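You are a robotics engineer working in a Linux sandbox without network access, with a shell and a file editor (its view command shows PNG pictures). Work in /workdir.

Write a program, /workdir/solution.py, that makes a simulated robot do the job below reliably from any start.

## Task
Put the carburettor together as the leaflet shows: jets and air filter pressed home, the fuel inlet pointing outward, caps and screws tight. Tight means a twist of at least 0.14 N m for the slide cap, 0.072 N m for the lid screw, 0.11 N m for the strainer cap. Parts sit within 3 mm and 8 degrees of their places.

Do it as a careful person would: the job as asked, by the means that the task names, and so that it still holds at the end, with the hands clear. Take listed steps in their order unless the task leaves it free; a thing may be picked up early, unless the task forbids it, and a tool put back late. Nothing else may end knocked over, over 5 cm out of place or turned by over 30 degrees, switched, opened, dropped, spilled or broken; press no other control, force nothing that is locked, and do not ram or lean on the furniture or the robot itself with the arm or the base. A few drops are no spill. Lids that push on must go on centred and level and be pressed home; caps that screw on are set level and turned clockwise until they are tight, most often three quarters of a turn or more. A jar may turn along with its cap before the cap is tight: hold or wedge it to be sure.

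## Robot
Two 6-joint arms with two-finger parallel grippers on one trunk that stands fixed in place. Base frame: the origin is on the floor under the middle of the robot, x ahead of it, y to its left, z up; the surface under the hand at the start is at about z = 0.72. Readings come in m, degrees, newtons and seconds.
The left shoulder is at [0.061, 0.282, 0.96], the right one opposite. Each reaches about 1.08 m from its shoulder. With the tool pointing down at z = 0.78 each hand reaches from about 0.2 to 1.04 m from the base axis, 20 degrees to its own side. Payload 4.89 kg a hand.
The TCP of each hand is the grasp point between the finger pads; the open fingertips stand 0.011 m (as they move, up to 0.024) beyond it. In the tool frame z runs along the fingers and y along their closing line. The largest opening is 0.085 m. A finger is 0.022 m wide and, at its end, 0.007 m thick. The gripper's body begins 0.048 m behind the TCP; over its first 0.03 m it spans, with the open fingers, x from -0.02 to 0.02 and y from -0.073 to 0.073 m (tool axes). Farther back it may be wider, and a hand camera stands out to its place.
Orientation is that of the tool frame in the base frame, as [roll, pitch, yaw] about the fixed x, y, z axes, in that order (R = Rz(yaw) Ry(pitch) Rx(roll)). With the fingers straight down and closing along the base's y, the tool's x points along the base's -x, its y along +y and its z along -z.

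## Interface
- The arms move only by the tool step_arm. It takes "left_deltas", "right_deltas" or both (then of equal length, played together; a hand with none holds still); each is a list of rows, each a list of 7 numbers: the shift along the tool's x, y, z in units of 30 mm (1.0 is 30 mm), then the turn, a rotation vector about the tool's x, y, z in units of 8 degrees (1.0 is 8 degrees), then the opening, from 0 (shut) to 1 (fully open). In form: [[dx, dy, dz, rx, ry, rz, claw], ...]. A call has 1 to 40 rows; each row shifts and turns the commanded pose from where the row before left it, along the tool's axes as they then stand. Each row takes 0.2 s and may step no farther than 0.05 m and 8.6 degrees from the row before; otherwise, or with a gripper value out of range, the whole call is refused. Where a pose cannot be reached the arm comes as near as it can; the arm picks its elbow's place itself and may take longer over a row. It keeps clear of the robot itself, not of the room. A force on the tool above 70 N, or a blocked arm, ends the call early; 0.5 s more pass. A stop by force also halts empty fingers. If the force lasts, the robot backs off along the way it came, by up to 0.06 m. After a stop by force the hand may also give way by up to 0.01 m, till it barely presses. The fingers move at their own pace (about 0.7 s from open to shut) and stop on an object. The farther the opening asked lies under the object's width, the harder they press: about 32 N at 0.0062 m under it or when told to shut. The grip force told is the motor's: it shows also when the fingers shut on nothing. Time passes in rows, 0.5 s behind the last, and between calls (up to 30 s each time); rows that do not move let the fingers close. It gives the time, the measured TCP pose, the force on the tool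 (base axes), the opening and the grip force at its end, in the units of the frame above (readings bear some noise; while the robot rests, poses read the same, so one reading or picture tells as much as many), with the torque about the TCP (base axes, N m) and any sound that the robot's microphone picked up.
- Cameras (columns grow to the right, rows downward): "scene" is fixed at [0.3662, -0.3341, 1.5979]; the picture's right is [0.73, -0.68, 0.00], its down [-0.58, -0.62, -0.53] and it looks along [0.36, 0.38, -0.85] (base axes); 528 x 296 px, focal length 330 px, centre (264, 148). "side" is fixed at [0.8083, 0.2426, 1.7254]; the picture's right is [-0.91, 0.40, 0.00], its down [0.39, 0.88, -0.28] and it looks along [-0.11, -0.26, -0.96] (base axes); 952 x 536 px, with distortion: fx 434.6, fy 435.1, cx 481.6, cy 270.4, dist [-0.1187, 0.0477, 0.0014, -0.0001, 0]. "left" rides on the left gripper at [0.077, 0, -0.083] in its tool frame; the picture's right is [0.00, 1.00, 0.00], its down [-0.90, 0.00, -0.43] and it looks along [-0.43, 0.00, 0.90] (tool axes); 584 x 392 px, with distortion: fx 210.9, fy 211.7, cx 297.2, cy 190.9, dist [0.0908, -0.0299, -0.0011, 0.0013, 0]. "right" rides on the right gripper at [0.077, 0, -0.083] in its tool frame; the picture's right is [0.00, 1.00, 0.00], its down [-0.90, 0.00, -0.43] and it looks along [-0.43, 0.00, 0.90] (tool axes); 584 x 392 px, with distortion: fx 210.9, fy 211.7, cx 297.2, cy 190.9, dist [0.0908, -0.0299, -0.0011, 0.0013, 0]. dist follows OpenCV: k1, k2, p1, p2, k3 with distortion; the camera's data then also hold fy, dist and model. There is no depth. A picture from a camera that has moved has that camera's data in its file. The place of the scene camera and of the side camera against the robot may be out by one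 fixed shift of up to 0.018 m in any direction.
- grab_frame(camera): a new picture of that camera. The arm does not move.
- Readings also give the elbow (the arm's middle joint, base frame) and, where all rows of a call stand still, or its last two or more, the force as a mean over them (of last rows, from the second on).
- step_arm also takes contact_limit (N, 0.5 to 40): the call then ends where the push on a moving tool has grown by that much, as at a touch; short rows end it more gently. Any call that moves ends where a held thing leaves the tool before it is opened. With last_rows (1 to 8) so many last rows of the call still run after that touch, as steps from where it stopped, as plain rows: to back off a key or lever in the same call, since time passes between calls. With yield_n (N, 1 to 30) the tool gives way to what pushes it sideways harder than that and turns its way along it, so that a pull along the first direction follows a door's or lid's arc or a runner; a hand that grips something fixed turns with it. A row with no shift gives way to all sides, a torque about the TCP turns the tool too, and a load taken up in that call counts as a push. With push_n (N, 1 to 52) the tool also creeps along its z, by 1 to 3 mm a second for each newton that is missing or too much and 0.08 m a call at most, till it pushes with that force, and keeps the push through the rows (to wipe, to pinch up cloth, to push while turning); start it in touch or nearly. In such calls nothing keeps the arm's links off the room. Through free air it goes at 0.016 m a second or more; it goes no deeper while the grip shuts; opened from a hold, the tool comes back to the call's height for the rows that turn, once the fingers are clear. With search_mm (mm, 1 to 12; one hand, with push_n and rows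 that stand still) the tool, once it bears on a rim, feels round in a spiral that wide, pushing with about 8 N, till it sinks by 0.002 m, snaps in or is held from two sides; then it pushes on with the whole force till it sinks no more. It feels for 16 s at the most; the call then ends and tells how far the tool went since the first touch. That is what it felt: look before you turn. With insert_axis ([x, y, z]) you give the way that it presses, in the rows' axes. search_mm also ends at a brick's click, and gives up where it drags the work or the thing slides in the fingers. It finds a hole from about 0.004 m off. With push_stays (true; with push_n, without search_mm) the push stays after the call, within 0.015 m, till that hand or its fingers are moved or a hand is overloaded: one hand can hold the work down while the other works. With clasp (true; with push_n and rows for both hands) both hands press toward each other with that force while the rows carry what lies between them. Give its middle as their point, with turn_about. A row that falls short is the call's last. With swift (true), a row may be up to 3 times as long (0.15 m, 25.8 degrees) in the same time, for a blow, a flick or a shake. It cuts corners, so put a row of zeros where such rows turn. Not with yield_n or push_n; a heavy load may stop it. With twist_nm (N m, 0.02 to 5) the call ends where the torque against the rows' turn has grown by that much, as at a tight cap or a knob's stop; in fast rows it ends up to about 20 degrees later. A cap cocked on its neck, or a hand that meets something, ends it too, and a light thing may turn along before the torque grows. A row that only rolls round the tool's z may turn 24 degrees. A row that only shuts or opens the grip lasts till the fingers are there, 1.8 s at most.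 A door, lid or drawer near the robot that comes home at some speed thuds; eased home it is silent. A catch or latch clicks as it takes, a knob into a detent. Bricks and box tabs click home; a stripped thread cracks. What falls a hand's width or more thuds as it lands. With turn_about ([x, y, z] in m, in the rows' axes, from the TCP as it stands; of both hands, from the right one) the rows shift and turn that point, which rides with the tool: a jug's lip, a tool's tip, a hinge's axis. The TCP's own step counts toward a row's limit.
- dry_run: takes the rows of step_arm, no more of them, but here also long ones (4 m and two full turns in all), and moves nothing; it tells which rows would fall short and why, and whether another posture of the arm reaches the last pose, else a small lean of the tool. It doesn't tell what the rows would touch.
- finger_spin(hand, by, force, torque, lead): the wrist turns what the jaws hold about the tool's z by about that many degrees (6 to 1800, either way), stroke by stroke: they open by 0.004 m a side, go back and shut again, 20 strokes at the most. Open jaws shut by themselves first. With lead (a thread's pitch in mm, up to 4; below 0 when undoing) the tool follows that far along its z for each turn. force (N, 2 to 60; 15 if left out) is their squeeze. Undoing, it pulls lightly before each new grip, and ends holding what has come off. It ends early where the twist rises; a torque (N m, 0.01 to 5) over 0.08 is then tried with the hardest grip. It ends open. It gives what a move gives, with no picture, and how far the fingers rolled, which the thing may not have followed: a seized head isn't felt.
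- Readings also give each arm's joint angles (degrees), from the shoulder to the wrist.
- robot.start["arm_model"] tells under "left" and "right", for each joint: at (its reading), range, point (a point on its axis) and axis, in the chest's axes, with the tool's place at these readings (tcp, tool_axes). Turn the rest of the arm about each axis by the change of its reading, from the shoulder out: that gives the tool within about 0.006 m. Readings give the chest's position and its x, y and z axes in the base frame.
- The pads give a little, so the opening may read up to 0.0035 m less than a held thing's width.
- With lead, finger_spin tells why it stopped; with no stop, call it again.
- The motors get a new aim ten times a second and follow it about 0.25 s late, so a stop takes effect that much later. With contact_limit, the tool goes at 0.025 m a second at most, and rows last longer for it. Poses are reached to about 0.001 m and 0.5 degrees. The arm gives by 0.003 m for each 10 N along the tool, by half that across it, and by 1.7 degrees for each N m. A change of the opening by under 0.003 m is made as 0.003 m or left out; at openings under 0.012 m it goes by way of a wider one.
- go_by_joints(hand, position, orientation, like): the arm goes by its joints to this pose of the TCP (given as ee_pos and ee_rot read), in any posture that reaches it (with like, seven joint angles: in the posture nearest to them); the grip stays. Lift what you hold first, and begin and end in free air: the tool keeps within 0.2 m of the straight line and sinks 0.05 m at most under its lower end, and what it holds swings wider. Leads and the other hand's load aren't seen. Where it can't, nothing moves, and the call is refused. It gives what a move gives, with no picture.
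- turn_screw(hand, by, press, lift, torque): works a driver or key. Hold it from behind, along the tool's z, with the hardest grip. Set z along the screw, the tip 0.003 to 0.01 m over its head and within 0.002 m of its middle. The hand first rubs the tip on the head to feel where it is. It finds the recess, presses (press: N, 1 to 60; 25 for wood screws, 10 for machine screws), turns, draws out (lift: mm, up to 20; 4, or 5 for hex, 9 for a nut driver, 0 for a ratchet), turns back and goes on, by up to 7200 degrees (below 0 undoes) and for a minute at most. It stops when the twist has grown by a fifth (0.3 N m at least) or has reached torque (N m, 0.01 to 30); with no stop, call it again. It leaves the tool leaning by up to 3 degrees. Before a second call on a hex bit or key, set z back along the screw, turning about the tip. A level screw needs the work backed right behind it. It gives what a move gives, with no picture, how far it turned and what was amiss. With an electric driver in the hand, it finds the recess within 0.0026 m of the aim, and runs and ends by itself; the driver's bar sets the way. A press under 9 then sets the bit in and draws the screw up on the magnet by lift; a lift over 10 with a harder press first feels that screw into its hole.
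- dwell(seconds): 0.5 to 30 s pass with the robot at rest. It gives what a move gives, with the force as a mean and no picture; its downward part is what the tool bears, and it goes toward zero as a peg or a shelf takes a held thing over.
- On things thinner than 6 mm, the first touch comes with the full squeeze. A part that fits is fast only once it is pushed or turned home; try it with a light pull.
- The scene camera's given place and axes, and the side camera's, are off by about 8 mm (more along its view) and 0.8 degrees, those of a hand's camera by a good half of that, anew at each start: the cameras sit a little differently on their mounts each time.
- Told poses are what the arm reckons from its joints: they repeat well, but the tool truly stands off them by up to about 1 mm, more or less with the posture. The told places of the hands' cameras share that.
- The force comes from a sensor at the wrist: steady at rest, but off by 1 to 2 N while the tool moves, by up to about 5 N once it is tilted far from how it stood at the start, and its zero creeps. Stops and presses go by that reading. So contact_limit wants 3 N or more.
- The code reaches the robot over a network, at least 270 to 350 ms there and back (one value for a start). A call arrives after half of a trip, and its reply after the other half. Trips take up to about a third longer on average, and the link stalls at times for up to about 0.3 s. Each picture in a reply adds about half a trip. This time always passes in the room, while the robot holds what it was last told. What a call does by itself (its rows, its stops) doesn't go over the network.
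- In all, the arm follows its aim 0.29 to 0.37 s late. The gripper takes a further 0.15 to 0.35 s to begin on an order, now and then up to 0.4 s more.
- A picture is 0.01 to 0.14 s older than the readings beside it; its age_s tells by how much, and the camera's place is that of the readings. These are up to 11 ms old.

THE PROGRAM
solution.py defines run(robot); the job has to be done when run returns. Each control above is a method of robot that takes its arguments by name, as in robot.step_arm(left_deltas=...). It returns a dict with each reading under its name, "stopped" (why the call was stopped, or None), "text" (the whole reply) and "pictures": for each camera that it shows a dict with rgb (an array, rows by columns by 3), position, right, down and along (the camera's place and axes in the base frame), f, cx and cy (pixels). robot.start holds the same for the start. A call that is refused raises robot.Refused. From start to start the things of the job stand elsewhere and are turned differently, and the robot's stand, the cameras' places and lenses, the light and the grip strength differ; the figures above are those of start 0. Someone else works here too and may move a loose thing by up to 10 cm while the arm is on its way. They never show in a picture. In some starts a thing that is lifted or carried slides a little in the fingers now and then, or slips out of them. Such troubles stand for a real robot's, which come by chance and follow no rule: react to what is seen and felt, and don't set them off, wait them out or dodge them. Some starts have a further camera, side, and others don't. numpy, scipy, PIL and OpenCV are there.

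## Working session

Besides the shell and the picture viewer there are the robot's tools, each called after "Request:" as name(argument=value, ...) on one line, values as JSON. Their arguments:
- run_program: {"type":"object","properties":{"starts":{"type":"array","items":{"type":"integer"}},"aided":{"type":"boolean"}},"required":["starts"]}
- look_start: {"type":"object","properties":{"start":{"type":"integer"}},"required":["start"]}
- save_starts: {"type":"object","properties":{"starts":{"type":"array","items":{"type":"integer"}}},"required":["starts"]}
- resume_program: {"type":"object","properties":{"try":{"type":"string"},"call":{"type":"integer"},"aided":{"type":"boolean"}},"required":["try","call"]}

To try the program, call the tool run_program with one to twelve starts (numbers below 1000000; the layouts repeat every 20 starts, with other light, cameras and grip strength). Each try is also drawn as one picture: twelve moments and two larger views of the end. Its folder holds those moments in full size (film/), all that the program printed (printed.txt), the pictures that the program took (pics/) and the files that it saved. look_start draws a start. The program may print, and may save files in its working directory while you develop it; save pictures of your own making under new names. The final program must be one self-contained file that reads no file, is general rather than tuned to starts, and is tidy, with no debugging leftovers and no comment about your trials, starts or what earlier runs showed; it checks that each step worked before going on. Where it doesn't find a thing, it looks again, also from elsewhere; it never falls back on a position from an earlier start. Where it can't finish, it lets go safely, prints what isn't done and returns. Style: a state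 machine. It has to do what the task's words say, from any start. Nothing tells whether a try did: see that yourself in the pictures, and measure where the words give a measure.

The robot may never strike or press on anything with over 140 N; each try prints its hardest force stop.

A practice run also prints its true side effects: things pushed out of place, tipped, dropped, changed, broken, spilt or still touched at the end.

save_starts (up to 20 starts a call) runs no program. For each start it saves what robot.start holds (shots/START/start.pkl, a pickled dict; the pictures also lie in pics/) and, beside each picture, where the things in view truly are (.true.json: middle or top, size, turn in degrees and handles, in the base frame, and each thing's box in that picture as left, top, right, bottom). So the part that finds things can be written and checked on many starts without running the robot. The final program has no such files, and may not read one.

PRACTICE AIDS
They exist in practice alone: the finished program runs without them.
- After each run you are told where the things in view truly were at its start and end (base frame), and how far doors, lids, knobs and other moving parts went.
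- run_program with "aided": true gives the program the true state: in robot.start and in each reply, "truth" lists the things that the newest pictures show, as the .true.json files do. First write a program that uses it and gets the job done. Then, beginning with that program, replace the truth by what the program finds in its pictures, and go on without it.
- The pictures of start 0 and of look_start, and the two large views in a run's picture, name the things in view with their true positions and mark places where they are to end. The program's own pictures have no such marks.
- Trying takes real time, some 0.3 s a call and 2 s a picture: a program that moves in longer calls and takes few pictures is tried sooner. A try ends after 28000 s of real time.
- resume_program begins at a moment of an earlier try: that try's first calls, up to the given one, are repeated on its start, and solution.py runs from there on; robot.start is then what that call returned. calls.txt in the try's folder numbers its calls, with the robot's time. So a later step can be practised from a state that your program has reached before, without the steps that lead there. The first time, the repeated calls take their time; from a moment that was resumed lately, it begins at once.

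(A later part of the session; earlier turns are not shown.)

Request:
run_program(starts=[41,42,43,30,32,34,37,38,39,48], aided=true)

```text
start 41: the program ran to its end; ended at 4013 s after 1282 calls; force stops 0; side effects: none; picture: runs/040_start41/film.png
truly, at the start (base frame, m): throttle slide middle [0.791, 0.086, 0.75], turned -98.0 degrees; slide spring middle [0.715, -0.035, 0.748], turned -142.0 degrees; float middle [0.8, 0.139, 0.749], turned 155.0 degrees; lid gasket middle [0.74, 0.375, 0.745], turned -90.0 degrees; chamber lid middle [0.724, 0.471, 0.748], turned 165.0 degrees; fuel strainer middle [0.637, 0.419, 0.742], turned 144.0 degrees; slide cap middle [0.582, 0.056, 0.743], turned 59.0 degrees; main jet middle [0.721, -0.064, 0.737], turned -56.0 degrees; idle jet middle [0.794, -0.02, 0.736], turned 24.0 degrees; air filter middle [0.669, -0.151, 0.753], turned -165.0 degrees; lid screw middle [0.703, 0.556, 0.723], turned 128.0 degrees; lid screw middle [0.593, 0.207, 0.735], turned -144.0 degrees; strainer cap middle [0.655, 0.53, 0.741], turned 98.0 degrees; cross screwdriver middle [0.58, -0.085, 0.747], turned -90.0 degrees; carburettor body middle [0.69, 0.15, 0.775], turned -90.0 degrees; carburettor board middle [0.675, 0.15, 0.739], turned -90.0 degrees
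truly, at the end (base frame, m): lid gasket middle [0.69, 0.203, 0.807], turned -92.0 degrees; chamber lid middle [0.691, 0.207, 0.823], turned -90.0 degrees; fuel strainer middle [0.637, 0.419, 0.742], turned 144.0 degrees; slide cap middle [0.691, 0.149, 0.821], turned 15.0 degrees; main jet middle [0.704, 0.115, 0.793], turned -148.0 degrees; idle jet middle [0.676, 0.115, 0.797], turned -161.0 degrees; air filter middle [0.666, -0.153, 0.753], turned -161.0 degrees; lid screw middle [0.721, 0.203, 0.808], turned -129.0 degrees; lid screw middle [0.661, 0.203, 0.808], turned 77.0 degrees; strainer cap middle [0.655, 0.53, 0.741], turned 98.0 degrees; old engine middle [0.685, -0.606, 0.852], turned -90.0 degrees; cross screwdriver middle [0.699, 0.269, 0.745], turned -157.0 degrees

start 42: the program ran to its end; ended at 3145 s after 1012 calls; force stops 0; side effects: none; picture: runs/040_start42/film.png
truly, at the start (base frame, m): throttle slide middle [0.777, -0.079, 0.75], turned -36.0 degrees; slide spring middle [0.834, 0.071, 0.748], turned -147.0 degrees; float middle [0.743, 0.214, 0.749], turned 136.0 degrees; lid gasket middle [0.79, 0.275, 0.745], turned -90.0 degrees; chamber lid middle [0.839, 0.383, 0.748], turned 143.0 degrees; fuel strainer middle [0.691, 0.264, 0.742], turned -84.0 degrees; slide cap middle [0.697, -0.159, 0.743], turned 20.0 degrees; main jet middle [0.849, -0.146, 0.737], turned 14.0 degrees; idle jet middle [0.861, -0.033, 0.736], turned 84.0 degrees; air filter middle [0.753, -0.283, 0.753], turned -117.0 degrees; lid screw middle [0.639, 0.17, 0.735], turned 90.0 degrees; lid screw middle [0.721, 0.33, 0.735], turned 90.0 degrees; strainer cap middle [0.758, 0.482, 0.73], turned -104.0 degrees; cross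 screwdriver middle [0.63, -0.185, 0.747], turned -90.0 degrees; carburettor body middle [0.74, 0.05, 0.775], turned -90.0 degrees; carburettor board middle [0.725, 0.05, 0.739], turned -90.0 degrees
truly, at the end (base frame, m): lid gasket middle [0.74, 0.104, 0.807], turned -88.0 degrees; chamber lid middle [0.74, 0.108, 0.823], turned -90.0 degrees; fuel strainer middle [0.74, 0.104, 0.836], turned 37.0 degrees; slide cap middle [0.74, 0.05, 0.821], turned -44.0 degrees; main jet middle [0.754, 0.016, 0.793], turned -119.0 degrees; idle jet middle [0.726, 0.016, 0.797], turned -10.0 degrees; air filter middle [0.753, -0.283, 0.753], turned -117.0 degrees; lid screw middle [0.71, 0.104, 0.808], turned 96.0 degrees; strainer cap middle [0.758, 0.37, 0.741], turned -103.0 degrees; cross screwdriver middle [0.628, -0.185, 0.747], turned -90.0 degrees

start 43: the program ran to its end; ended at 3498 s after 1131 calls; force stops 0; side effects: none; picture: runs/040_start43/film.png
truly, at the start (base frame, m): throttle slide middle [0.772, -0.037, 0.75], turned 35.0 degrees; slide spring middle [0.789, 0.125, 0.748], turned 8.0 degrees; float middle [0.795, 0.315, 0.749], turned 116.0 degrees; lid gasket middle [0.74, 0.375, 0.745], turned -90.0 degrees; chamber lid middle [0.738, 0.529, 0.748], turned 179.0 degrees; fuel strainer middle [0.787, 0.446, 0.742], turned -94.0 degrees; slide cap middle [0.743, -0.214, 0.743], turned 73.0 degrees; main jet middle [0.793, 0.005, 0.737], turned -55.0 degrees; idle jet middle [0.833, 0.079, 0.724], turned -157.0 degrees; air filter middle [0.669, -0.189, 0.753], turned 142.0 degrees; lid screw middle [0.664, 0.468, 0.735], turned 84.0 degrees; lid screw middle [0.816, 0.456, 0.729], turned -25.0 degrees; strainer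 cap middle [0.582, 0.37, 0.741], turned -151.0 degrees; cross screwdriver middle [0.58, -0.085, 0.747], turned -90.0 degrees; carburettor body middle [0.69, 0.15, 0.775], turned -90.0 degrees; carburettor board middle [0.675, 0.15, 0.739], turned -90.0 degrees
truly, at the end (base frame, m): lid gasket middle [0.69, 0.203, 0.807], turned 88.0 degrees; chamber lid middle [0.69, 0.207, 0.823], turned -90.0 degrees; fuel strainer middle [0.787, 0.446, 0.742], turned -94.0 degrees; slide cap middle [0.691, 0.15, 0.821], turned -41.0 degrees; main jet middle [0.704, 0.116, 0.793], turned -149.0 degrees; idle jet middle [0.676, 0.116, 0.797], turned 104.0 degrees; air filter middle [0.669, -0.189, 0.753], turned 142.0 degrees; lid screw middle [0.661, 0.204, 0.812], turned 127.0 degrees; lid screw middle [0.817, 0.456, 0.729], turned -26.0 degrees; strainer cap middle [0.582, 0.37, 0.741], turned -151.0 degrees; old engine middle [0.685, -0.606, 0.852], turned -90.0 degrees; cross screwdriver middle [0.58, -0.085, 0.747], turned -90.0 degrees

start 30: the program ran to its end; ended at 2758 s after 913 calls; force stops 0; side effects: none; picture: runs/040_start30/film.png
truly, at the start (base frame, m): throttle slide middle [0.759, 0.177, 0.75], turned 84.0 degrees; slide spring middle [0.776, 0.125, 0.735], turned 87.0 degrees; float middle [0.633, 0.284, 0.749], turned -115.0 degrees; lid gasket middle [0.69, 0.375, 0.745], turned -90.0 degrees; chamber lid middle [0.693, 0.52, 0.748], turned 26.0 degrees; fuel strainer middle [0.616, 0.564, 0.726], turned 176.0 degrees; slide cap middle [0.674, -0.125, 0.743], turned -117.0 degrees; main jet middle [0.672, -0.042, 0.737], turned -157.0 degrees; idle jet middle [0.744, 0.072, 0.736], turned 13.0 degrees;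 air filter middle [0.645, -0.199, 0.753], turned 77.0 degrees; lid screw middle [0.566, 0.352, 0.735], turned 74.0 degrees; lid screw middle [0.603, 0.491, 0.735], turned 73.0 degrees; strainer cap middle [0.571, 0.39, 0.741], turned 2.0 degrees; cross screwdriver middle [0.53, -0.085, 0.747], turned -90.0 degrees; carburettor body middle [0.64, 0.15, 0.775], turned -90.0 degrees; carburettor board middle [0.625, 0.15, 0.739], turned -90.0 degrees
truly, at the end (base frame, m): lid gasket middle [0.641, 0.204, 0.807], turned -101.0 degrees; chamber lid middle [0.642, 0.208, 0.823], turned -112.0 degrees; fuel strainer middle [0.616, 0.564, 0.726], turned 176.0 degrees; slide cap middle [0.64, 0.15, 0.821], turned -136.0 degrees; main jet middle [0.654, 0.116, 0.793], turned -33.0 degrees; idle jet middle [0.626, 0.116, 0.797], turned -164.0 degrees; air filter middle [0.645, -0.199, 0.753], turned 77.0 degrees; lid screw middle [0.611, 0.191, 0.747], turned -24.0 degrees; lid screw middle [0.593, 0.204, 0.747], turned -76.0 degrees; strainer cap middle [0.571, 0.39, 0.741], turned 2.0 degrees; old engine middle [0.635, -0.606, 0.852], turned -90.0 degrees; cross screwdriver middle [0.53, -0.085, 0.747], turned -90.0 degrees; carburettor body middle [0.64, 0.15, 0.775], turned -90.0 degrees; carburettor board middle [0.625, 0.15, 0.739], turned -90.0 degrees

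start 32: the program ran to its end; ended at 2911 s after 920 calls; force stops 0; side effects: none; picture: runs/040_start32/film.png
truly, at the start (base frame, m): throttle slide middle [0.851, -0.115, 0.75], turned -144.0 degrees; slide spring middle [0.761, -0.117, 0.748], turned 70.0 degrees; float middle [0.742, 0.205, 0.749], turned -143.0 degrees; lid gasket middle [0.79, 0.275, 0.745], turned -90.0 degrees; chamber lid middle [0.77, 0.368, 0.748], turned 144.0 degrees; fuel strainer middle [0.646, 0.043, 0.742], turned 126.0 degrees; slide cap middle [0.685, -0.161, 0.743], turned -94.0 degrees; main jet middle [0.761, -0.166, 0.737], turned -51.0 degrees; idle jet middle [0.845, -0.063, 0.736], turned -79.0 degrees; air filter middle [0.727, -0.253, 0.753], turned 14.0 degrees; lid screw middle [0.873, 0.334, 0.723], turned -9.0 degrees; lid screw middle [0.686, 0.359, 0.735], turned 76.0 degrees; strainer cap middle [0.695, 0.42, 0.741], turned -128.0 degrees; cross screwdriver middle [0.63, -0.185, 0.747], turned -90.0 degrees; carburettor body middle [0.74, 0.05, 0.775], turned -90.0 degrees; carburettor board middle [0.725, 0.05, 0.739], turned -90.0 degrees
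truly, at the end (base frame, m): lid gasket middle [0.741, 0.103, 0.807], turned -89.0 degrees; chamber lid middle [0.74, 0.107, 0.823], turned -90.0 degrees; slide cap middle [0.74, 0.049, 0.821], turned 179.0 degrees; main jet middle [0.754, 0.015, 0.793], turned -116.0 degrees; idle jet middle [0.726, 0.015, 0.797], turned -164.0 degrees; air filter middle [0.688, 0.049, 0.815], turned -147.0 degrees; lid screw middle [0.77, 0.103, 0.808], turned 113.0 degrees; lid screw middle [0.71, 0.103, 0.808], turned 91.0 degrees; strainer cap middle [0.74, 0.103, 0.841], turned 150.0 degrees; cross screwdriver middle [0.631, -0.185, 0.747], turned -91.0 degrees

start 34: the program did not end by itself; ended at 56223 s after 21587 calls; force stops 0; side effects: none; picture: runs/040_start34/film.png
truly, at the start (base frame, m): throttle slide middle [0.84, -0.007, 0.75], turned -163.0 degrees; slide spring middle [0.766, -0.091, 0.748], turned 20.0 degrees; float middle [0.842, 0.25, 0.749], turned -114.0 degrees; lid gasket middle [0.79, 0.325, 0.745], turned -90.0 degrees; chamber lid middle [0.812, 0.463, 0.748], turned 9.0 degrees; fuel strainer middle [0.755, 0.405, 0.742], turned 134.0 degrees; slide cap middle [0.873, -0.161, 0.737], turned 102.0 degrees; main jet middle [0.779, -0.048, 0.737], turned 68.0 degrees; idle jet middle [0.725, -0.057, 0.736], turned 9.0 degrees; air filter middle [0.712, -0.248, 0.753], turned -138.0 degrees; lid screw middle [0.795, 0.403, 0.735], turned 38.0 degrees; lid screw middle [0.82, 0.378, 0.735], turned -88.0 degrees; strainer cap middle [0.669, 0.281, 0.741], turned 14.0 degrees; cross screwdriver middle [0.63, -0.135, 0.747], turned -90.0 degrees; carburettor body middle [0.74, 0.1, 0.775], turned -90.0 degrees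; carburettor board middle [0.725, 0.1, 0.739], turned -90.0 degrees
truly, at the end (base frame, m): lid gasket middle [0.741, 0.153, 0.807], turned 90.0 degrees; chamber lid middle [0.741, 0.157, 0.823], turned -90.0 degrees; fuel strainer middle [0.756, 0.404, 0.742], turned 134.0 degrees; slide cap middle [0.741, 0.099, 0.821], turned -22.0 degrees; idle jet middle [0.727, 0.065, 0.797], turned 163.0 degrees; air filter middle [0.713, -0.249, 0.753], turned -138.0 degrees; lid screw middle [0.641, 0.23, 0.735], turned -73.0 degrees; lid screw middle [0.711, 0.153, 0.812], turned 49.0 degrees; strainer cap middle [0.67, 0.28, 0.741], turned 14.0 degrees; carburettor body middle [0.741, 0.099, 0.775], turned -90.0 degrees; carburettor board middle [0.726, 0.099, 0.739], turned -90.0 degrees; leaflet middle [0.999, 0.163, 0.853], turned -96.0 degrees; cross screwdriver middle [0.631, -0.136, 0.747], turned -90.0 degrees

start 37: the program ran to its end; ended at 3040 s after 1008 calls; force stops 0; side effects: none; picture: runs/040_start37/film.png
truly, at the start (base frame, m): throttle slide middle [0.843, -0.142, 0.75], turned 123.0 degrees; slide spring middle [0.849, -0.081, 0.748], turned -68.0 degrees; float middle [0.772, 0.19, 0.749], turned 124.0 degrees; lid gasket middle [0.79, 0.275, 0.745], turned -90.0 degrees; chamber lid middle [0.828, 0.352, 0.748], turned 87.0 degrees; fuel strainer middle [0.784, 0.455, 0.726], turned 0.0 degrees; slide cap middle [0.788, -0.278, 0.743], turned -154.0 degrees; main jet middle [0.721, -0.065, 0.737], turned -43.0 degrees; idle jet middle [0.718, 0.167, 0.736], turned -73.0 degrees; air filter middle [0.693, -0.252, 0.753], turned -179.0 degrees; lid screw middle [0.646, 0.247, 0.735], turned 53.0 degrees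; lid screw middle [0.817, 0.417, 0.735], turned 164.0 degrees; strainer cap middle [0.711, 0.482, 0.73], turned -165.0 degrees; cross screwdriver middle [0.63, -0.185, 0.747], turned -90.0 degrees; carburettor body middle [0.74, 0.05, 0.775], turned -90.0 degrees; carburettor board middle [0.725, 0.05, 0.739], turned -90.0 degrees
truly, at the end (base frame, m): lid gasket middle [0.741, 0.104, 0.807], turned 90.0 degrees; chamber lid middle [0.741, 0.108, 0.823], turned -91.0 degrees; fuel strainer middle [0.741, 0.104, 0.836], turned 120.0 degrees; slide cap middle [0.741, 0.05, 0.821], turned 85.0 degrees; main jet middle [0.755, 0.016, 0.793], turned -150.0 degrees; idle jet middle [0.727, 0.016, 0.797], turned 150.0 degrees; air filter middle [0.693, -0.252, 0.753], turned -179.0 degrees; lid screw middle [0.711, 0.104, 0.808], turned 85.0 degrees; strainer cap middle [0.71, 0.37, 0.741], turned -165.0 degrees; cross screwdriver middle [0.632, -0.185, 0.747], turned -90.0 degrees

start 38: the program ran to its end; ended at 1786 s after 637 calls; force stops 0; side effects: none; picture: runs/040_start38/film.png
truly, at the start (base frame, m): throttle slide middle [0.793, 0.184, 0.75], turned 162.0 degrees; slide spring middle [0.777, -0.109, 0.748], turned -177.0 degrees; float middle [0.677, 0.264, 0.749], turned -60.0 degrees; lid gasket middle [0.74, 0.325, 0.745], turned -90.0 degrees; chamber lid middle [0.725, 0.422, 0.748], turned -56.0 degrees; fuel strainer middle [0.633, 0.397, 0.742], turned -128.0 degrees; slide cap middle [0.828, -0.216, 0.731], turned -28.0 degrees; main jet middle [0.664, -0.064, 0.737], turned 62.0 degrees; idle jet middle [0.797, -0.005, 0.736], turned 75.0 degrees; air filter middle [0.721, -0.262, 0.753], turned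 166.0 degrees; lid screw middle [0.644, 0.462, 0.735], turned -167.0 degrees; strainer cap middle [0.582, 0.21, 0.741], turned -9.0 degrees; cross screwdriver middle [0.58, -0.135, 0.747], turned -90.0 degrees; carburettor body middle [0.69, 0.1, 0.775], turned -90.0 degrees; carburettor board middle [0.675, 0.1, 0.739], turned -90.0 degrees
truly, at the end (base frame, m): float middle [0.69, 0.153, 0.789], turned 54.0 degrees; lid gasket middle [0.75, 0.267, 0.733], turned -114.0 degrees; chamber lid middle [0.725, 0.422, 0.748], turned -56.0 degrees; fuel strainer middle [0.633, 0.397, 0.742], turned -128.0 degrees; slide cap middle [0.69, 0.099, 0.821], turned 158.0 degrees; main jet middle [0.704, 0.065, 0.793], turned -30.0 degrees; idle jet middle [0.676, 0.065, 0.797], turned -166.0 degrees; air filter middle [0.721, -0.262, 0.753], turned 166.0 degrees; lid screw middle [0.644, 0.462, 0.735], turned -167.0 degrees; strainer cap middle [0.582, 0.21, 0.741], turned -9.0 degrees; cross screwdriver middle [0.58, -0.135, 0.747], turned -90.0 degrees; old engine middle [0.685, -0.656, 0.852], turned -90.0 degrees

start 39: the program ran to its end; ended at 3023 s after 977 calls; force stops 0; side effects: none; picture: runs/040_start39/film.png
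truly, at the start (base frame, m): throttle slide middle [0.817, -0.091, 0.75], turned -123.0 degrees; slide spring middle [0.876, -0.156, 0.725], turned -85.0 degrees; float middle [0.853, -0.014, 0.749], turned 174.0 degrees; lid gasket middle [0.79, 0.275, 0.745], turned -90.0 degrees; chamber lid middle [0.88, 0.363, 0.744], turned 52.0 degrees; fuel strainer middle [0.645, -0.013, 0.742], turned -89.0 degrees; slide cap middle [0.84, -0.244, 0.743], turned 173.0 degrees; main jet middle [0.778, -0.082, 0.737], turned 21.0 degrees; idle jet middle [0.712, -0.102, 0.736], turned -6.0 degrees; air filter middle [0.731, -0.195, 0.753], turned 28.0 degrees; lid screw middle [0.635, 0.229, 0.735], turned 50.0 degrees; lid screw middle [0.635, 0.154, 0.735], turned -165.0 degrees; strainer cap middle [0.685, 0.374, 0.741], turned 88.0 degrees; cross screwdriver middle [0.63, -0.185, 0.747], turned -90.0 degrees; carburettor body middle [0.74, 0.05, 0.775], turned -90.0 degrees; carburettor board middle [0.725, 0.05, 0.739], turned -90.0 degrees
truly, at the end (base frame, m): lid gasket middle [0.74, 0.103, 0.807], turned -90.0 degrees; chamber lid middle [0.74, 0.107, 0.823], turned -90.0 degrees; slide cap middle [0.74, 0.049, 0.821], turned -10.0 degrees; main jet middle [0.754, 0.016, 0.793], turned -120.0 degrees; idle jet middle [0.726, 0.015, 0.797], turned -169.0 degrees; air filter middle [0.688, 0.049, 0.815], turned -98.0 degrees; lid screw middle [0.71, 0.103, 0.808], turned 82.0 degrees; strainer cap middle [0.74, 0.103, 0.841], turned 61.0 degrees; cross screwdriver middle [0.631, -0.184, 0.747], turned -90.0 degrees

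start 48: the program ran to its end; ended at 1589 s after 578 calls; force stops 0; side effects: none; picture: runs/040_start48/film.png
truly, at the start (base frame, m): throttle slide middle [0.734, -0.021, 0.75], turned -65.0 degrees; slide spring middle [0.796, -0.007, 0.748], turned -133.0 degrees; float middle [0.704, 0.238, 0.749], turned 77.0 degrees; lid gasket middle [0.74, 0.325, 0.745], turned -90.0 degrees; chamber lid middle [0.72, 0.5, 0.745], turned 102.0 degrees; fuel strainer middle [0.585, 0.273, 0.742], turned -21.0 degrees; slide cap middle [0.781, -0.186, 0.743], turned -13.0 degrees; main jet middle [0.72, -0.073, 0.737], turned 27.0 degrees; idle jet middle [0.7, -0.04, 0.736], turned 2.0 degrees; air filter middle [0.704, -0.175, 0.753], turned 116.0 degrees; lid screw middle [0.585, 0.096, 0.735], turned -160.0 degrees; lid screw middle [0.624, 0.352, 0.735], turned 21.0 degrees; strainer cap middle [0.796, 0.455, 0.741], turned 102.0 degrees; cross screwdriver middle [0.58, -0.135, 0.747], turned -90.0 degrees; carburettor body middle [0.69, 0.1, 0.775], turned -90.0 degrees; carburettor board middle [0.675, 0.1, 0.739], turned -90.0 degrees
truly, at the end (base frame, m): float middle [0.69, 0.153, 0.789], turned -169.0 degrees; lid gasket middle [0.71, 0.409, 0.733], turned -50.0 degrees; chamber lid middle [0.72, 0.5, 0.745], turned 102.0 degrees; fuel strainer middle [0.585, 0.273, 0.742], turned -21.0 degrees; slide cap middle [0.69, 0.099, 0.821], turned -177.0 degrees; main jet middle [0.704, 0.065, 0.793], turned -149.0 degrees; idle jet middle [0.676, 0.065, 0.797], turned 166.0 degrees; air filter middle [0.704, -0.175, 0.753], turned 116.0 degrees; lid screw middle [0.585, 0.096, 0.735], turned -160.0 degrees; lid screw middle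 [0.624, 0.352, 0.735], turned 21.0 degrees; strainer cap middle [0.796, 0.455, 0.741], turned 102.0 degrees; cross screwdriver middle [0.58, -0.135, 0.747], turned -90.0 degrees; old engine middle [0.685, -0.656, 0.852], turned -90.0 degrees
```

```bash
cd /workdir; ls; ls runs | tail -20; wc -l src/*.py dev/*.py
```

```text
dev
pics
runs
shots
solution.py
src
start0
summ.py
tmp
039_start33
039_start34
039_start37
039_start38
039_start39
039_start41
039_start42
039_start43
039_start44
039_start48
040_start30
040_start32
040_start34
040_start37
040_start38
040_start39
040_start41
040_start42
040_start43
040_start48
   105 src/a_head.py
   264 src/b_shapes.py
   282 src/c_vision.py
   302 src/d_find.py
   326 src/e_arm.py
   211 src/f_parts.py
   274 src/g_skills.py
   377 src/h_machine.py
    47 dev/ba.py
    43 dev/base0.py
    60 dev/base1.py
    26 dev/cam.py
   103 dev/common.py
    62 dev/dv.py
    28 dev/e1.py
     4 dev/e10.py
    13 dev/e11.py
    14 dev/e12.py
     2 dev/e2.py
    20 dev/e3.py
    11 dev/e4.py
     7 dev/e5.py
    17 dev/e6.py
    20 dev/e7.py
    14 dev/e8.py
     9 dev/e9.py
    27 dev/fitshape.py
     2 dev/full.py
    18 dev/ov.py
    28 dev/rect.py
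    14 dev/sheet.py
     2 dev/surv.py
  2732 total
```

```bash
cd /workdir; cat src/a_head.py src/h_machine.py
```

```text
"""Assembles the carburettor in the order of its leaflet.

The hand cameras are calibrated on the carburettor body. Every part is found by fitting a model of
its shape to several pictures, stood upright where needed, measured again in the fingers, fitted by
feel and then checked. Lengths are in metres, except in the shape tables, which are in millimetres.
"""
import copy
import functools
import itertools
from dataclasses import dataclass, field

import cv2
import numpy as np
from scipy.spatial.transform import Rotation

MM = 0.001
X, Y, Z = np.eye(3)
RANDOM = np.random.default_rng(1)


class Trouble(Exception):
    """A step went wrong in a way that another look and another try may cure."""


# --------------------------------------------------------------------------------------- geometry

def unit(v):
    v = np.asarray(v, float)
    return v / (np.linalg.norm(v, axis=-1, keepdims=True) + 1e-12)


def length(v):
    return np.linalg.norm(v, axis=-1)


def dot(a, b):
    return np.sum(a * b, axis=-1)


def angle(a, b):
    return np.degrees(np.arccos(np.clip(dot(unit(a), unit(b)), -1, 1)))


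def heading(degrees):
    a = np.radians(degrees)
    return np.stack([np.cos(a), np.sin(a), 0 * a], -1)


def slant(bearing, elevation):
    return np.cos(np.radians(elevation)) * heading(bearing) + np.sin(np.radians(elevation)) * Z


def bearing_of(v):
    return np.degrees(np.arctan2(v[1], v[0]))


def turn(axis, degrees):
    return Rotation.from_rotvec(unit(axis) * np.radians(degrees)).as_matrix()


def swing(a, b):
    """The smallest rotation that takes direction a to direction b."""
    axis = np.cross(a, b)
    return turn(axis if length(axis) > 1e-9 else np.cross(a, [0.6, 0.8, 0.0]), angle(a, b))


def frame(z, toward_x):
    """Axes, as columns, with the given z and with x as near as may be to the other direction."""
    z = unit(z)
    y = unit(np.cross(z, toward_x))
    return np.stack([np.cross(y, z), y, z + 0 * y], -1)


class Pose:
    """A rigid placement: position p and axes R."""

    def __init__(self, p=(0, 0, 0), R=np.eye(3)):
        self.p, self.R = np.array(p, float), np.array(R, float)

    def __call__(self, points):
        return np.asarray(points) @ self.R.T + self.p

    def __mul__(self, other):
        return Pose(self(other.p), self.R @ other.R)

    def local(self, points):
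        return (np.asarray(points) - self.p) @ self.R

    def inverse(self):
        return Pose(-self.R.T @ self.p, self.R.T)

    def shifted(self, by):
        return Pose(self.p + by, self.R)

    def nudged(self, step):
        """Moved by step[:3] and turned in place by the rotation vector step[3:]."""
        return Pose(self.p + step[:3], Rotation.from_rotvec(step[3:]).as_matrix() @ self.R)

    def step_to(self, other):
        return np.r_[other.p - self.p, Rotation.from_matrix(other.R @ self.R.T).as_rotvec()]

    @property
    def axis(self):
        return self.R[:, 2]



# ------------------------------------------------------------------------------- the state machine

# The hand's yaw and tilt, the camera's distance from the body, and how far off to the side the body shows.
CALIBRATION_VIEWS = [(0, 11, 0.14, 0), (0, -35, 0.16, 0), (45, -35, 0.16, 0), (90, -35, 0.16, 0), (90, 11, 0.16, 0.65),
                     (45, 11, 0.16, -0.65), (0, 5, 0.16, 0.65), (-45, 11, 0.16, -0.65), (-90, 11, 0.14, 0),
                     (-90, -15, 0.15, 0), (-45, -30, 0.16, 0)]
TOWER_RIM = np.array([-6, 0, 85.5]) * MM
SEARCH_ORDER = [SCREWDRIVER, FILTER, LID, GASKET, SLIDE_CAP, FLOAT, STRAINER_CAP, SLIDE, MAIN_JET, SPRING, STRAINER,
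                IDLE_JET, SCREW]
MOST_SETBACKS = 10


class Assembly:
    """Each state is a method that does its work and returns the next state."""

    def __init__(self, robot):
        self.robot, self.room = robot, Room(make_parts())
        self.hands = right, left = Hand(robot, "right", self.room), Hand(robot, "left", self.room)
        right.other, left.other = left, right
        self.part = self.hand = self.resting_place = None
        self.calibrated = False
        self.setbacks = self.fumbles = self.surveys = self.spin = 0

    def step(self, state):
        try:
            return state()
        except (Trouble, self.robot.Refused) as trouble:
            print(f"{state.__name__}: {trouble}")
            (self.part or self).setbacks += 1
            return None if state == self.finish else self.recover

    def by_nearness(self, point):
        return sorted(self.hands, key=lambda hand: -hand.sign * self.room.body.local(point)[1] + (hand.sign > 0) * 0.02)

    def loose_screws(self):
        return [part for part in self.room.parts if part.shape is SCREW and not part.tight]

    def hover(self, gap):
        """The tool pose that holds the part so far over its seat's mouth."""
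        return over_seat(self.room, self.part, self.part.entry + gap, self.spin) * self.part.holder.load.pose.inverse()

    # Getting to know the room

    def calibrate(self):
        """Finds the body, and with it how each camera sits on its hand."""
        room = self.room
        if room.body is None:
            sightings = (find_plate(hand.view(self.robot.start["pictures"][hand.side]), 0.72 + BOARD_THICKNESS)
                         for hand in self.hands)
            room.body = max(sightings, key=lambda sighting: sighting[0])[1]
        room.leaflet = room.body * Pose((0.14, 0.047, -BOARD_THICKNESS), turn(Y, LEAFLET_LEAN))
        for hand in self.hands:
            hand.other.park()
            hand.set_opening(FULL_OPENING)
            views = []
            for yaw, tilt, distance, aside in CALIBRATION_VIEWS:
                axes = turn(Z, -hand.sign * yaw) @ turn(Y, tilt) @ down(0)
                sight = distance * unit((-0.2, hand.sign * aside, 1)) + CAMERA
                views.append(hand.look([Pose(room.body(0.075 * Z) - axes @ sight, axes)]))
            views = [view for view in views if view]
            hand.wood = wood_colour(views, room.body)
            for view in views:
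                view.balance(hand.wood)
            mount, body, share = calibrate(views, room.body, hand.mount)
            note("calibrated", len(views), share, body.p, Pose().step_to(mount))
            if share < 0.3:
                room.body = max((find_plate(view, room.body.p[2]) for view in views), key=lambda sighting: sighting[0])[1]
                raise Trouble("the carburettor body does not show where it was expected")
            error = touch(hand, body(TOWER_RIM)) * Z
            hand.mount, body, share = calibrate(views, body.shifted(error), mount, height_known=True)
            note("calibrated", len(views), share, Pose().step_to(body), Pose().step_to(hand.mount))
            if hand is self.hands[0]:
                room.body = body
            else:
                hand.shift_frame(room.body.p - body.p)
        self.calibrated = True
        return self.survey

    def survey(self):
        """Looks over the whole board and finds every part that is still loose, the large ones first."""
        room, views = self.room, []
        for hand in reversed(self.hands):
            hand.other.park()
            hand.set_opening(FULL_OPENING)
            for k, y in enumerate(np.arange(0.03, 0.5, 0.065)):
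                ways = [turn(Z, -hand.sign * yaw) @ turn(Y, tilt) @ down(0)
                        for yaw, tilt in ((90, 8), (90, 0), (60, 0), (90, -10), (45, -15))]
                x = 0.07 if (k + self.surveys) % 2 else -0.09
                views.append(hand.look(Pose(room.body((x, hand.sign * (y - back), 0.2)) - axes @ CAMERA, axes)
                                       for back in (0, 0.03, 0.06, 0.1) for axes in ways))
        views, self.surveys = [view for view in views if view], self.surveys + 1
        room.leaflet = find_leaflet(views, room.body * Pose((0.16, 0.047, -BOARD_THICKNESS), turn(Y, LEAFLET_LEAN)))
        dump("survey", views)
        loose = [part for part in room.parts if not part.done]
        views = [view.without(room.solids(loose)) for view in views]
        for part in loose:
            part.solid = None
        for part in sorted(loose, key=lambda part: SEARCH_ORDER.index(part.shape)):
            score, part.solid = find(part, views, room, room.solids())
            if part.solid:
                note("survey", part.name, score, room.body.local(part.solid.middle) / MM, solid=part.solid)
                views = [view.without([part.solid]) for view in views]
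        return self.choose

    # Fetching a part

    def choose(self):
        """Turns to the next part of the leaflet."""
        self.part = part = next((part for part in self.room.parts if not part.done), None)
        return self.finish if not part else self.press_home if part.placed else self.locate

    def locate(self):
        """Looks closely where the part was last seen, and follows it if it lies elsewhere now."""
        room, part = self.room, self.part
        for _ in range(3 if part.solid else 0):
            hand, expected = self.by_nearness(part.solid.middle)[0], part.solid.middle
            hand.other.park()
            screens, good = room.solids([part]), GOOD_MATCH - 0.02 * part.setbacks
            views = [view.without(screens) for view in look_around(hand, part.solid, [part])]
            score, solid = find(part, views, room, screens, (expected, 0.015 + part.shape.reach / 2), 2)
            if score < good or part.doubts(expected):
                part.false_leads += [expected] * int(score < good)
                score, solid = find(part, views, room, screens, (expected, 0.14))
            if score < good - 0.1:
                note("locate failed", score, views=views, solid=solid)
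                break
            part.solid = solid
            if part.fit == TOOL:
                part.solid.pose.R = frame(part.solid.pose.axis, Z)
            note("locate", len(views), score, length(solid.middle - expected) / MM, views=views, solid=part.solid)
            if score > good and length(solid.middle - expected) < 0.03:
                return self.pick
        part.solid = None
        raise Trouble(f"the {part.name} is not to be seen")

    def pick(self):
        """Takes the part ready to fit if it stands, to pass it on if it lies, or else anyhow."""
        room, part, solid = self.room, self.part, self.part.solid
        tilt = angle(solid.pose.axis, Z)
        if part.fit == TOOL and not self.loose_screws() and length(solid.skin - self.resting_place(part.shape.skin)).max() < 0.025:
            part.done = True
            return self.choose
        ways = (True, False) if part.setbacks % 4 == 3 and part.shape.is_round and part.fit != TOOL else (False, True)
        for rough, hand in itertools.product(ways, self.by_nearness(solid.middle)):
            if rough:
                grips = rough_grips(part, solid, room)
            elif tilt < 35:
                grips = list(ready_grips(part, solid))
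                for grip in grips if part.shape is GASKET else ():
                    grip.cost -= 2 * sunk(grip, room, 0.0) / MM
                for grip in grips if not part.shape.is_round else ():
                    grip.cost += fitting_spin(hand, part, grip.pose.inverse() * solid.pose)[1]
            else:
                grips = foot_grips(part, solid) if tilt > 140 else stem_grips(part, solid, room)
            hand.other.park()
            grip = best_grip(hand, part, grips)
            if grip:
                note("grip", hand.side, grip.purpose, grip.opening / MM, grip.cost, angle(grip.pose.axis, -Z), grip.grounded)
                if part.fit == TOOL and not self.resting_place:
                    self.resting_place = solid.pose
                try:
                    pick_up(hand, part, grip)
                except Trouble:
                    part.false_leads.append(solid.middle)
                    raise
                self.fumbles = 0
                return self.carry
        part.false_leads.append(solid.middle)
        raise Trouble(f"there is no room to take the {part.name}")

    def carry(self):
        """Decides what to do with the part in the hand; after a few fumbles it is taken anew."""
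        part = self.part
        if part.fit == TOOL and (self.fumbles > 3 or not self.loose_screws()):
            return self.put_back
        if part.fit != TOOL and self.fumbles > 1 or part.holder.grip.purpose == ROUGH:
            return self.set_aside
        return self.align if part.holder.grip.purpose == READY else self.hand_over

    def set_aside(self):
        """Puts the part down in the open, to be taken anew."""
        put_down(self.part)
        return self.locate

    def hand_over(self):
        """Passes the part to the other hand, which takes it by its top."""
        pass_on(self.part.holder, self.part, ready_grips)
        return self.align

    # Fitting it

    def align(self):
        """Brings the part over its seat and measures how it sits in the fingers."""
        part = self.part
        self.hand = hand = part.holder
        if part.fit == TOOL:
            part.seat = self.loose_screws()[0].seat
        for _ in range(3):
            hand.other.park()
            self.spin, cost = fitting_spin(hand, part, hand.load.pose)
            if cost == np.inf:
                raise Trouble(f"there is no room to fit the {part.name} with this grip")
            hand.travel(self.hover(0.018))
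            if hand.feel(-0.012 * Z):
                hand.slide(0.006 * Z)
            expected = hand.held
            measure_held(hand, part)
            if angle(expected.pose.axis, hand.held.pose.axis) < 6 and length(expected.middle - hand.held.middle) < 6 * MM:
                break
        hand.other.park()
        return self.drive if part.fit == TOOL else self.insert

    def insert(self):
        """Lowers the part into its seat by feel."""
        part, hand = self.part, self.part.holder

        def above_release():
            return self.room.height(hand.held.pose.p) - part.release

        slack = 0.5 * (part.entry - part.release) if part.fit != FLANGE else 3 * MM
        hand.follow([self.hover(2 * MM)], 0.25 * MM)
        touched = hand.feel(-(above_release() + 1.5 * MM) * Z)
        note("lowered", touched, self.room.body.local(hand.held.pose.p) / MM, hand.force)
        if not hand.is_empty and (part.shape in (LID, SCREW) or above_release() > 2 * MM and part.shape is not GASKET):
            hand.search(6)
            note("searched", self.room.body.local(hand.held.pose.p) / MM, hand.force)
        if hand.is_empty:
            return self.release
        if above_release() > slack:
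            hand.slide(0.02 * Z)
            raise Trouble(f"the {part.name} does not go in")
        return self.screw_on if part.fit == CAP else self.release

    def screw_on(self):
        """Turns a cap down stroke by stroke until it is tight."""
        room, part, hand = self.room, self.part, self.part.holder
        axis = over_seat(room, part, 0, 0)
        for _ in range(7):
            idle, start = hand.moment[2], hand.aim
            stopped = hand.send([axis * Pose(R=turn(Z, -degrees)) * axis.inverse() * start
                                 for degrees in np.linspace(0, hand.roll(start) + STROKE, 41)[1:]],
                                0, push_n=4, twist_nm=0.6 * part.torque)
            note("stroke", bool(stopped), room.body.local(hand.held.pose.p) / MM, hand.force, hand.moment[2] - idle)
            if stopped and tighten(hand, part.torque, idle, 4):
                return self.release
            cap = Solid(part.shape, over_seat(room, part, room.height(hand.held.pose.p), 0))
            hand.set_opening(hand.grip.width + 8 * MM)
            hand.twist(hand.roll(hand.aim) - STROKE)
            hand.follow([tips_at(cap.pose(part.top[0] * Z), frame(-cap.pose.axis, hand.pose.R[:, 0]), hand.grip.width)])
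            hand.set_opening(0.0)
            hand.hold(cap)
        let_go(hand, part, 8 * MM)
        raise Trouble(f"the {part.name} does not get tight")

    def release(self):
        """Lets go of the part on its seat."""
        part = self.part
        let_go(part.holder, part, 5 * MM)
        part.solid, part.placed = Solid(part.shape, over_seat(self.room, part, part.seat[2], self.spin)), True
        return self.press_home

    def press_home(self):
        """Feels whether the part has gone all the way down; a push fit is pressed until it has."""
        part, hand, excess = self.part, self.hand, 0.0
        hand.snapped = False
        for force in {PRESS: (34, 40), FLANGE: (0, 10) if part.shape is LID else ()}.get(part.fit, (0, 6)):
            excess = press_on(hand, part, force)
            if excess < (0.5 * MM if part.fit == PRESS and not hand.snapped else 1.3 * MM):
                break
        tr(TRUE_NAMES.get(part.name, part.name))
        if excess > 1.3 * MM:
            part.solid, part.placed = Solid(part.shape, part.solid.pose.shifted(excess * Z)), False
            return self.retake
        if excess < -5.5 * MM:
            part.placed = False
            raise Trouble(f"the {part.name} is not on its seat")
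        part.done = part.fit != FLANGE
        return self.choose if part.done else self.inspect

    def inspect(self):
        """Looks whether the holes of the gasket or the lid lie over those of the chamber."""
        part = self.part
        for attempt in range(3 if part.shape is GASKET else 1):
            if attempt:
                square_up(self.hand, part)
            seen, share = look_on_body(self.hand, part)
            off = part.solid.pose.step_to(seen.pose)
            note("off", off)
            if share > 0.45 and length(off[:2]) < 1.8 * MM and off[2] < 3.5 * MM and abs(off[5]) < np.radians(3):
                part.done = True
                return self.choose
        part.placed = False
        return self.retake

    def retake(self):
        """Takes hold of a part that has stuck on its way down, to fit it anew."""
        print(f"the {self.part.name} does not sit right")
        self.part.setbacks += 1
        seen, share = look_on_body(self.hand, self.part)
        if share < 0.35 or self.part.setbacks > MOST_SETBACKS:
            raise Trouble(f"the {self.part.name} cannot be made out on the carburettor")
        self.part.solid = seen
        return self.pick

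    def drive(self):
        """Turns a screw in with the screwdriver until it is tight, then feels that its head is down."""
        hand, screw = self.part.holder, self.loose_screws()[0]
        hand.follow([self.hover(5 * MM).shifted(MM * (self.fumbles > 1) * heading(180 * self.fumbles))], 0.25 * MM)
        idle, stopped, tight = hand.moment[2], None, False
        for _ in range(6):
            stopped = hand.read(self.robot.turn_screw(hand=hand.side, by=3600, press=10, lift=4, torque=0.12))["stopped"]
            hand.aim = hand.pose
            tight = "twist" in (stopped or "") and tighten(hand, screw.torque, idle, 8)
            if tight or "twist" not in (stopped or "twist"):
                break
        if tight:
            hand.twist(-3, push_n=8)
        hand.slide(0.03 * Z)
        tr("lid screw")
        if not tight:
            raise Trouble(f"the {screw.name} did not tighten: {stopped}")
        hand.park()
        if press_on(hand.other, screw) > 1.5 * MM - SCREW_TRAVEL:
            raise Trouble(f"the head of the {screw.name} is not down")
        screw.tight, self.part.setbacks, self.fumbles = True, 0, 0
        return self.carry

    def put_back(self):
        """Lays the screwdriver down as it was found; a screw that it has not tightened is checked again."""
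        if self.part.holder.grip.purpose == READY:
            pass_on(self.part.holder, self.part, return_grips)
        hand = self.part.holder
        hand.other.park()
        set_down(hand, self.part, [self.resting_place * hand.load.pose.inverse()])
        for screw in self.loose_screws():
            screw.done = False
        return self.choose

    # Setbacks and the end

    def recover(self):
        """After a setback: finds out what the hands still hold, and goes on from there."""
        part = self.part
        for hand in self.hands:
            hand.read(self.robot.dwell(seconds=0.5))
            hand.aim = hand.pose
            if hand.load and hand.is_empty:
                if part.holder is hand:
                    part.solid, part.holder = fallen(hand.held, self.room), None
                hand.load = None
        if (part or self).setbacks > MOST_SETBACKS:
            return self.finish
        if not self.calibrated:
            return self.calibrate
        if not part or not part.solid:
            return self.survey
        self.fumbles += 1
        return self.carry if part.holder else self.press_home if part.placed else self.locate

    def finish(self):
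        """Tells what is left undone, puts down whatever is still held and takes the hands clear."""
        undone = [part.name for part in self.room.parts if not part.done]
        print(f"Not done: {', '.join(undone)}." if undone else "The carburettor is together.")
        if self.part and self.part.holder:
            put_down(self.part)
        for hand in self.hands:
            hand.park()
        return None


def run(robot):
    job = Assembly(robot)
    state = job.calibrate
    while state:
        state = job.step(state)
```

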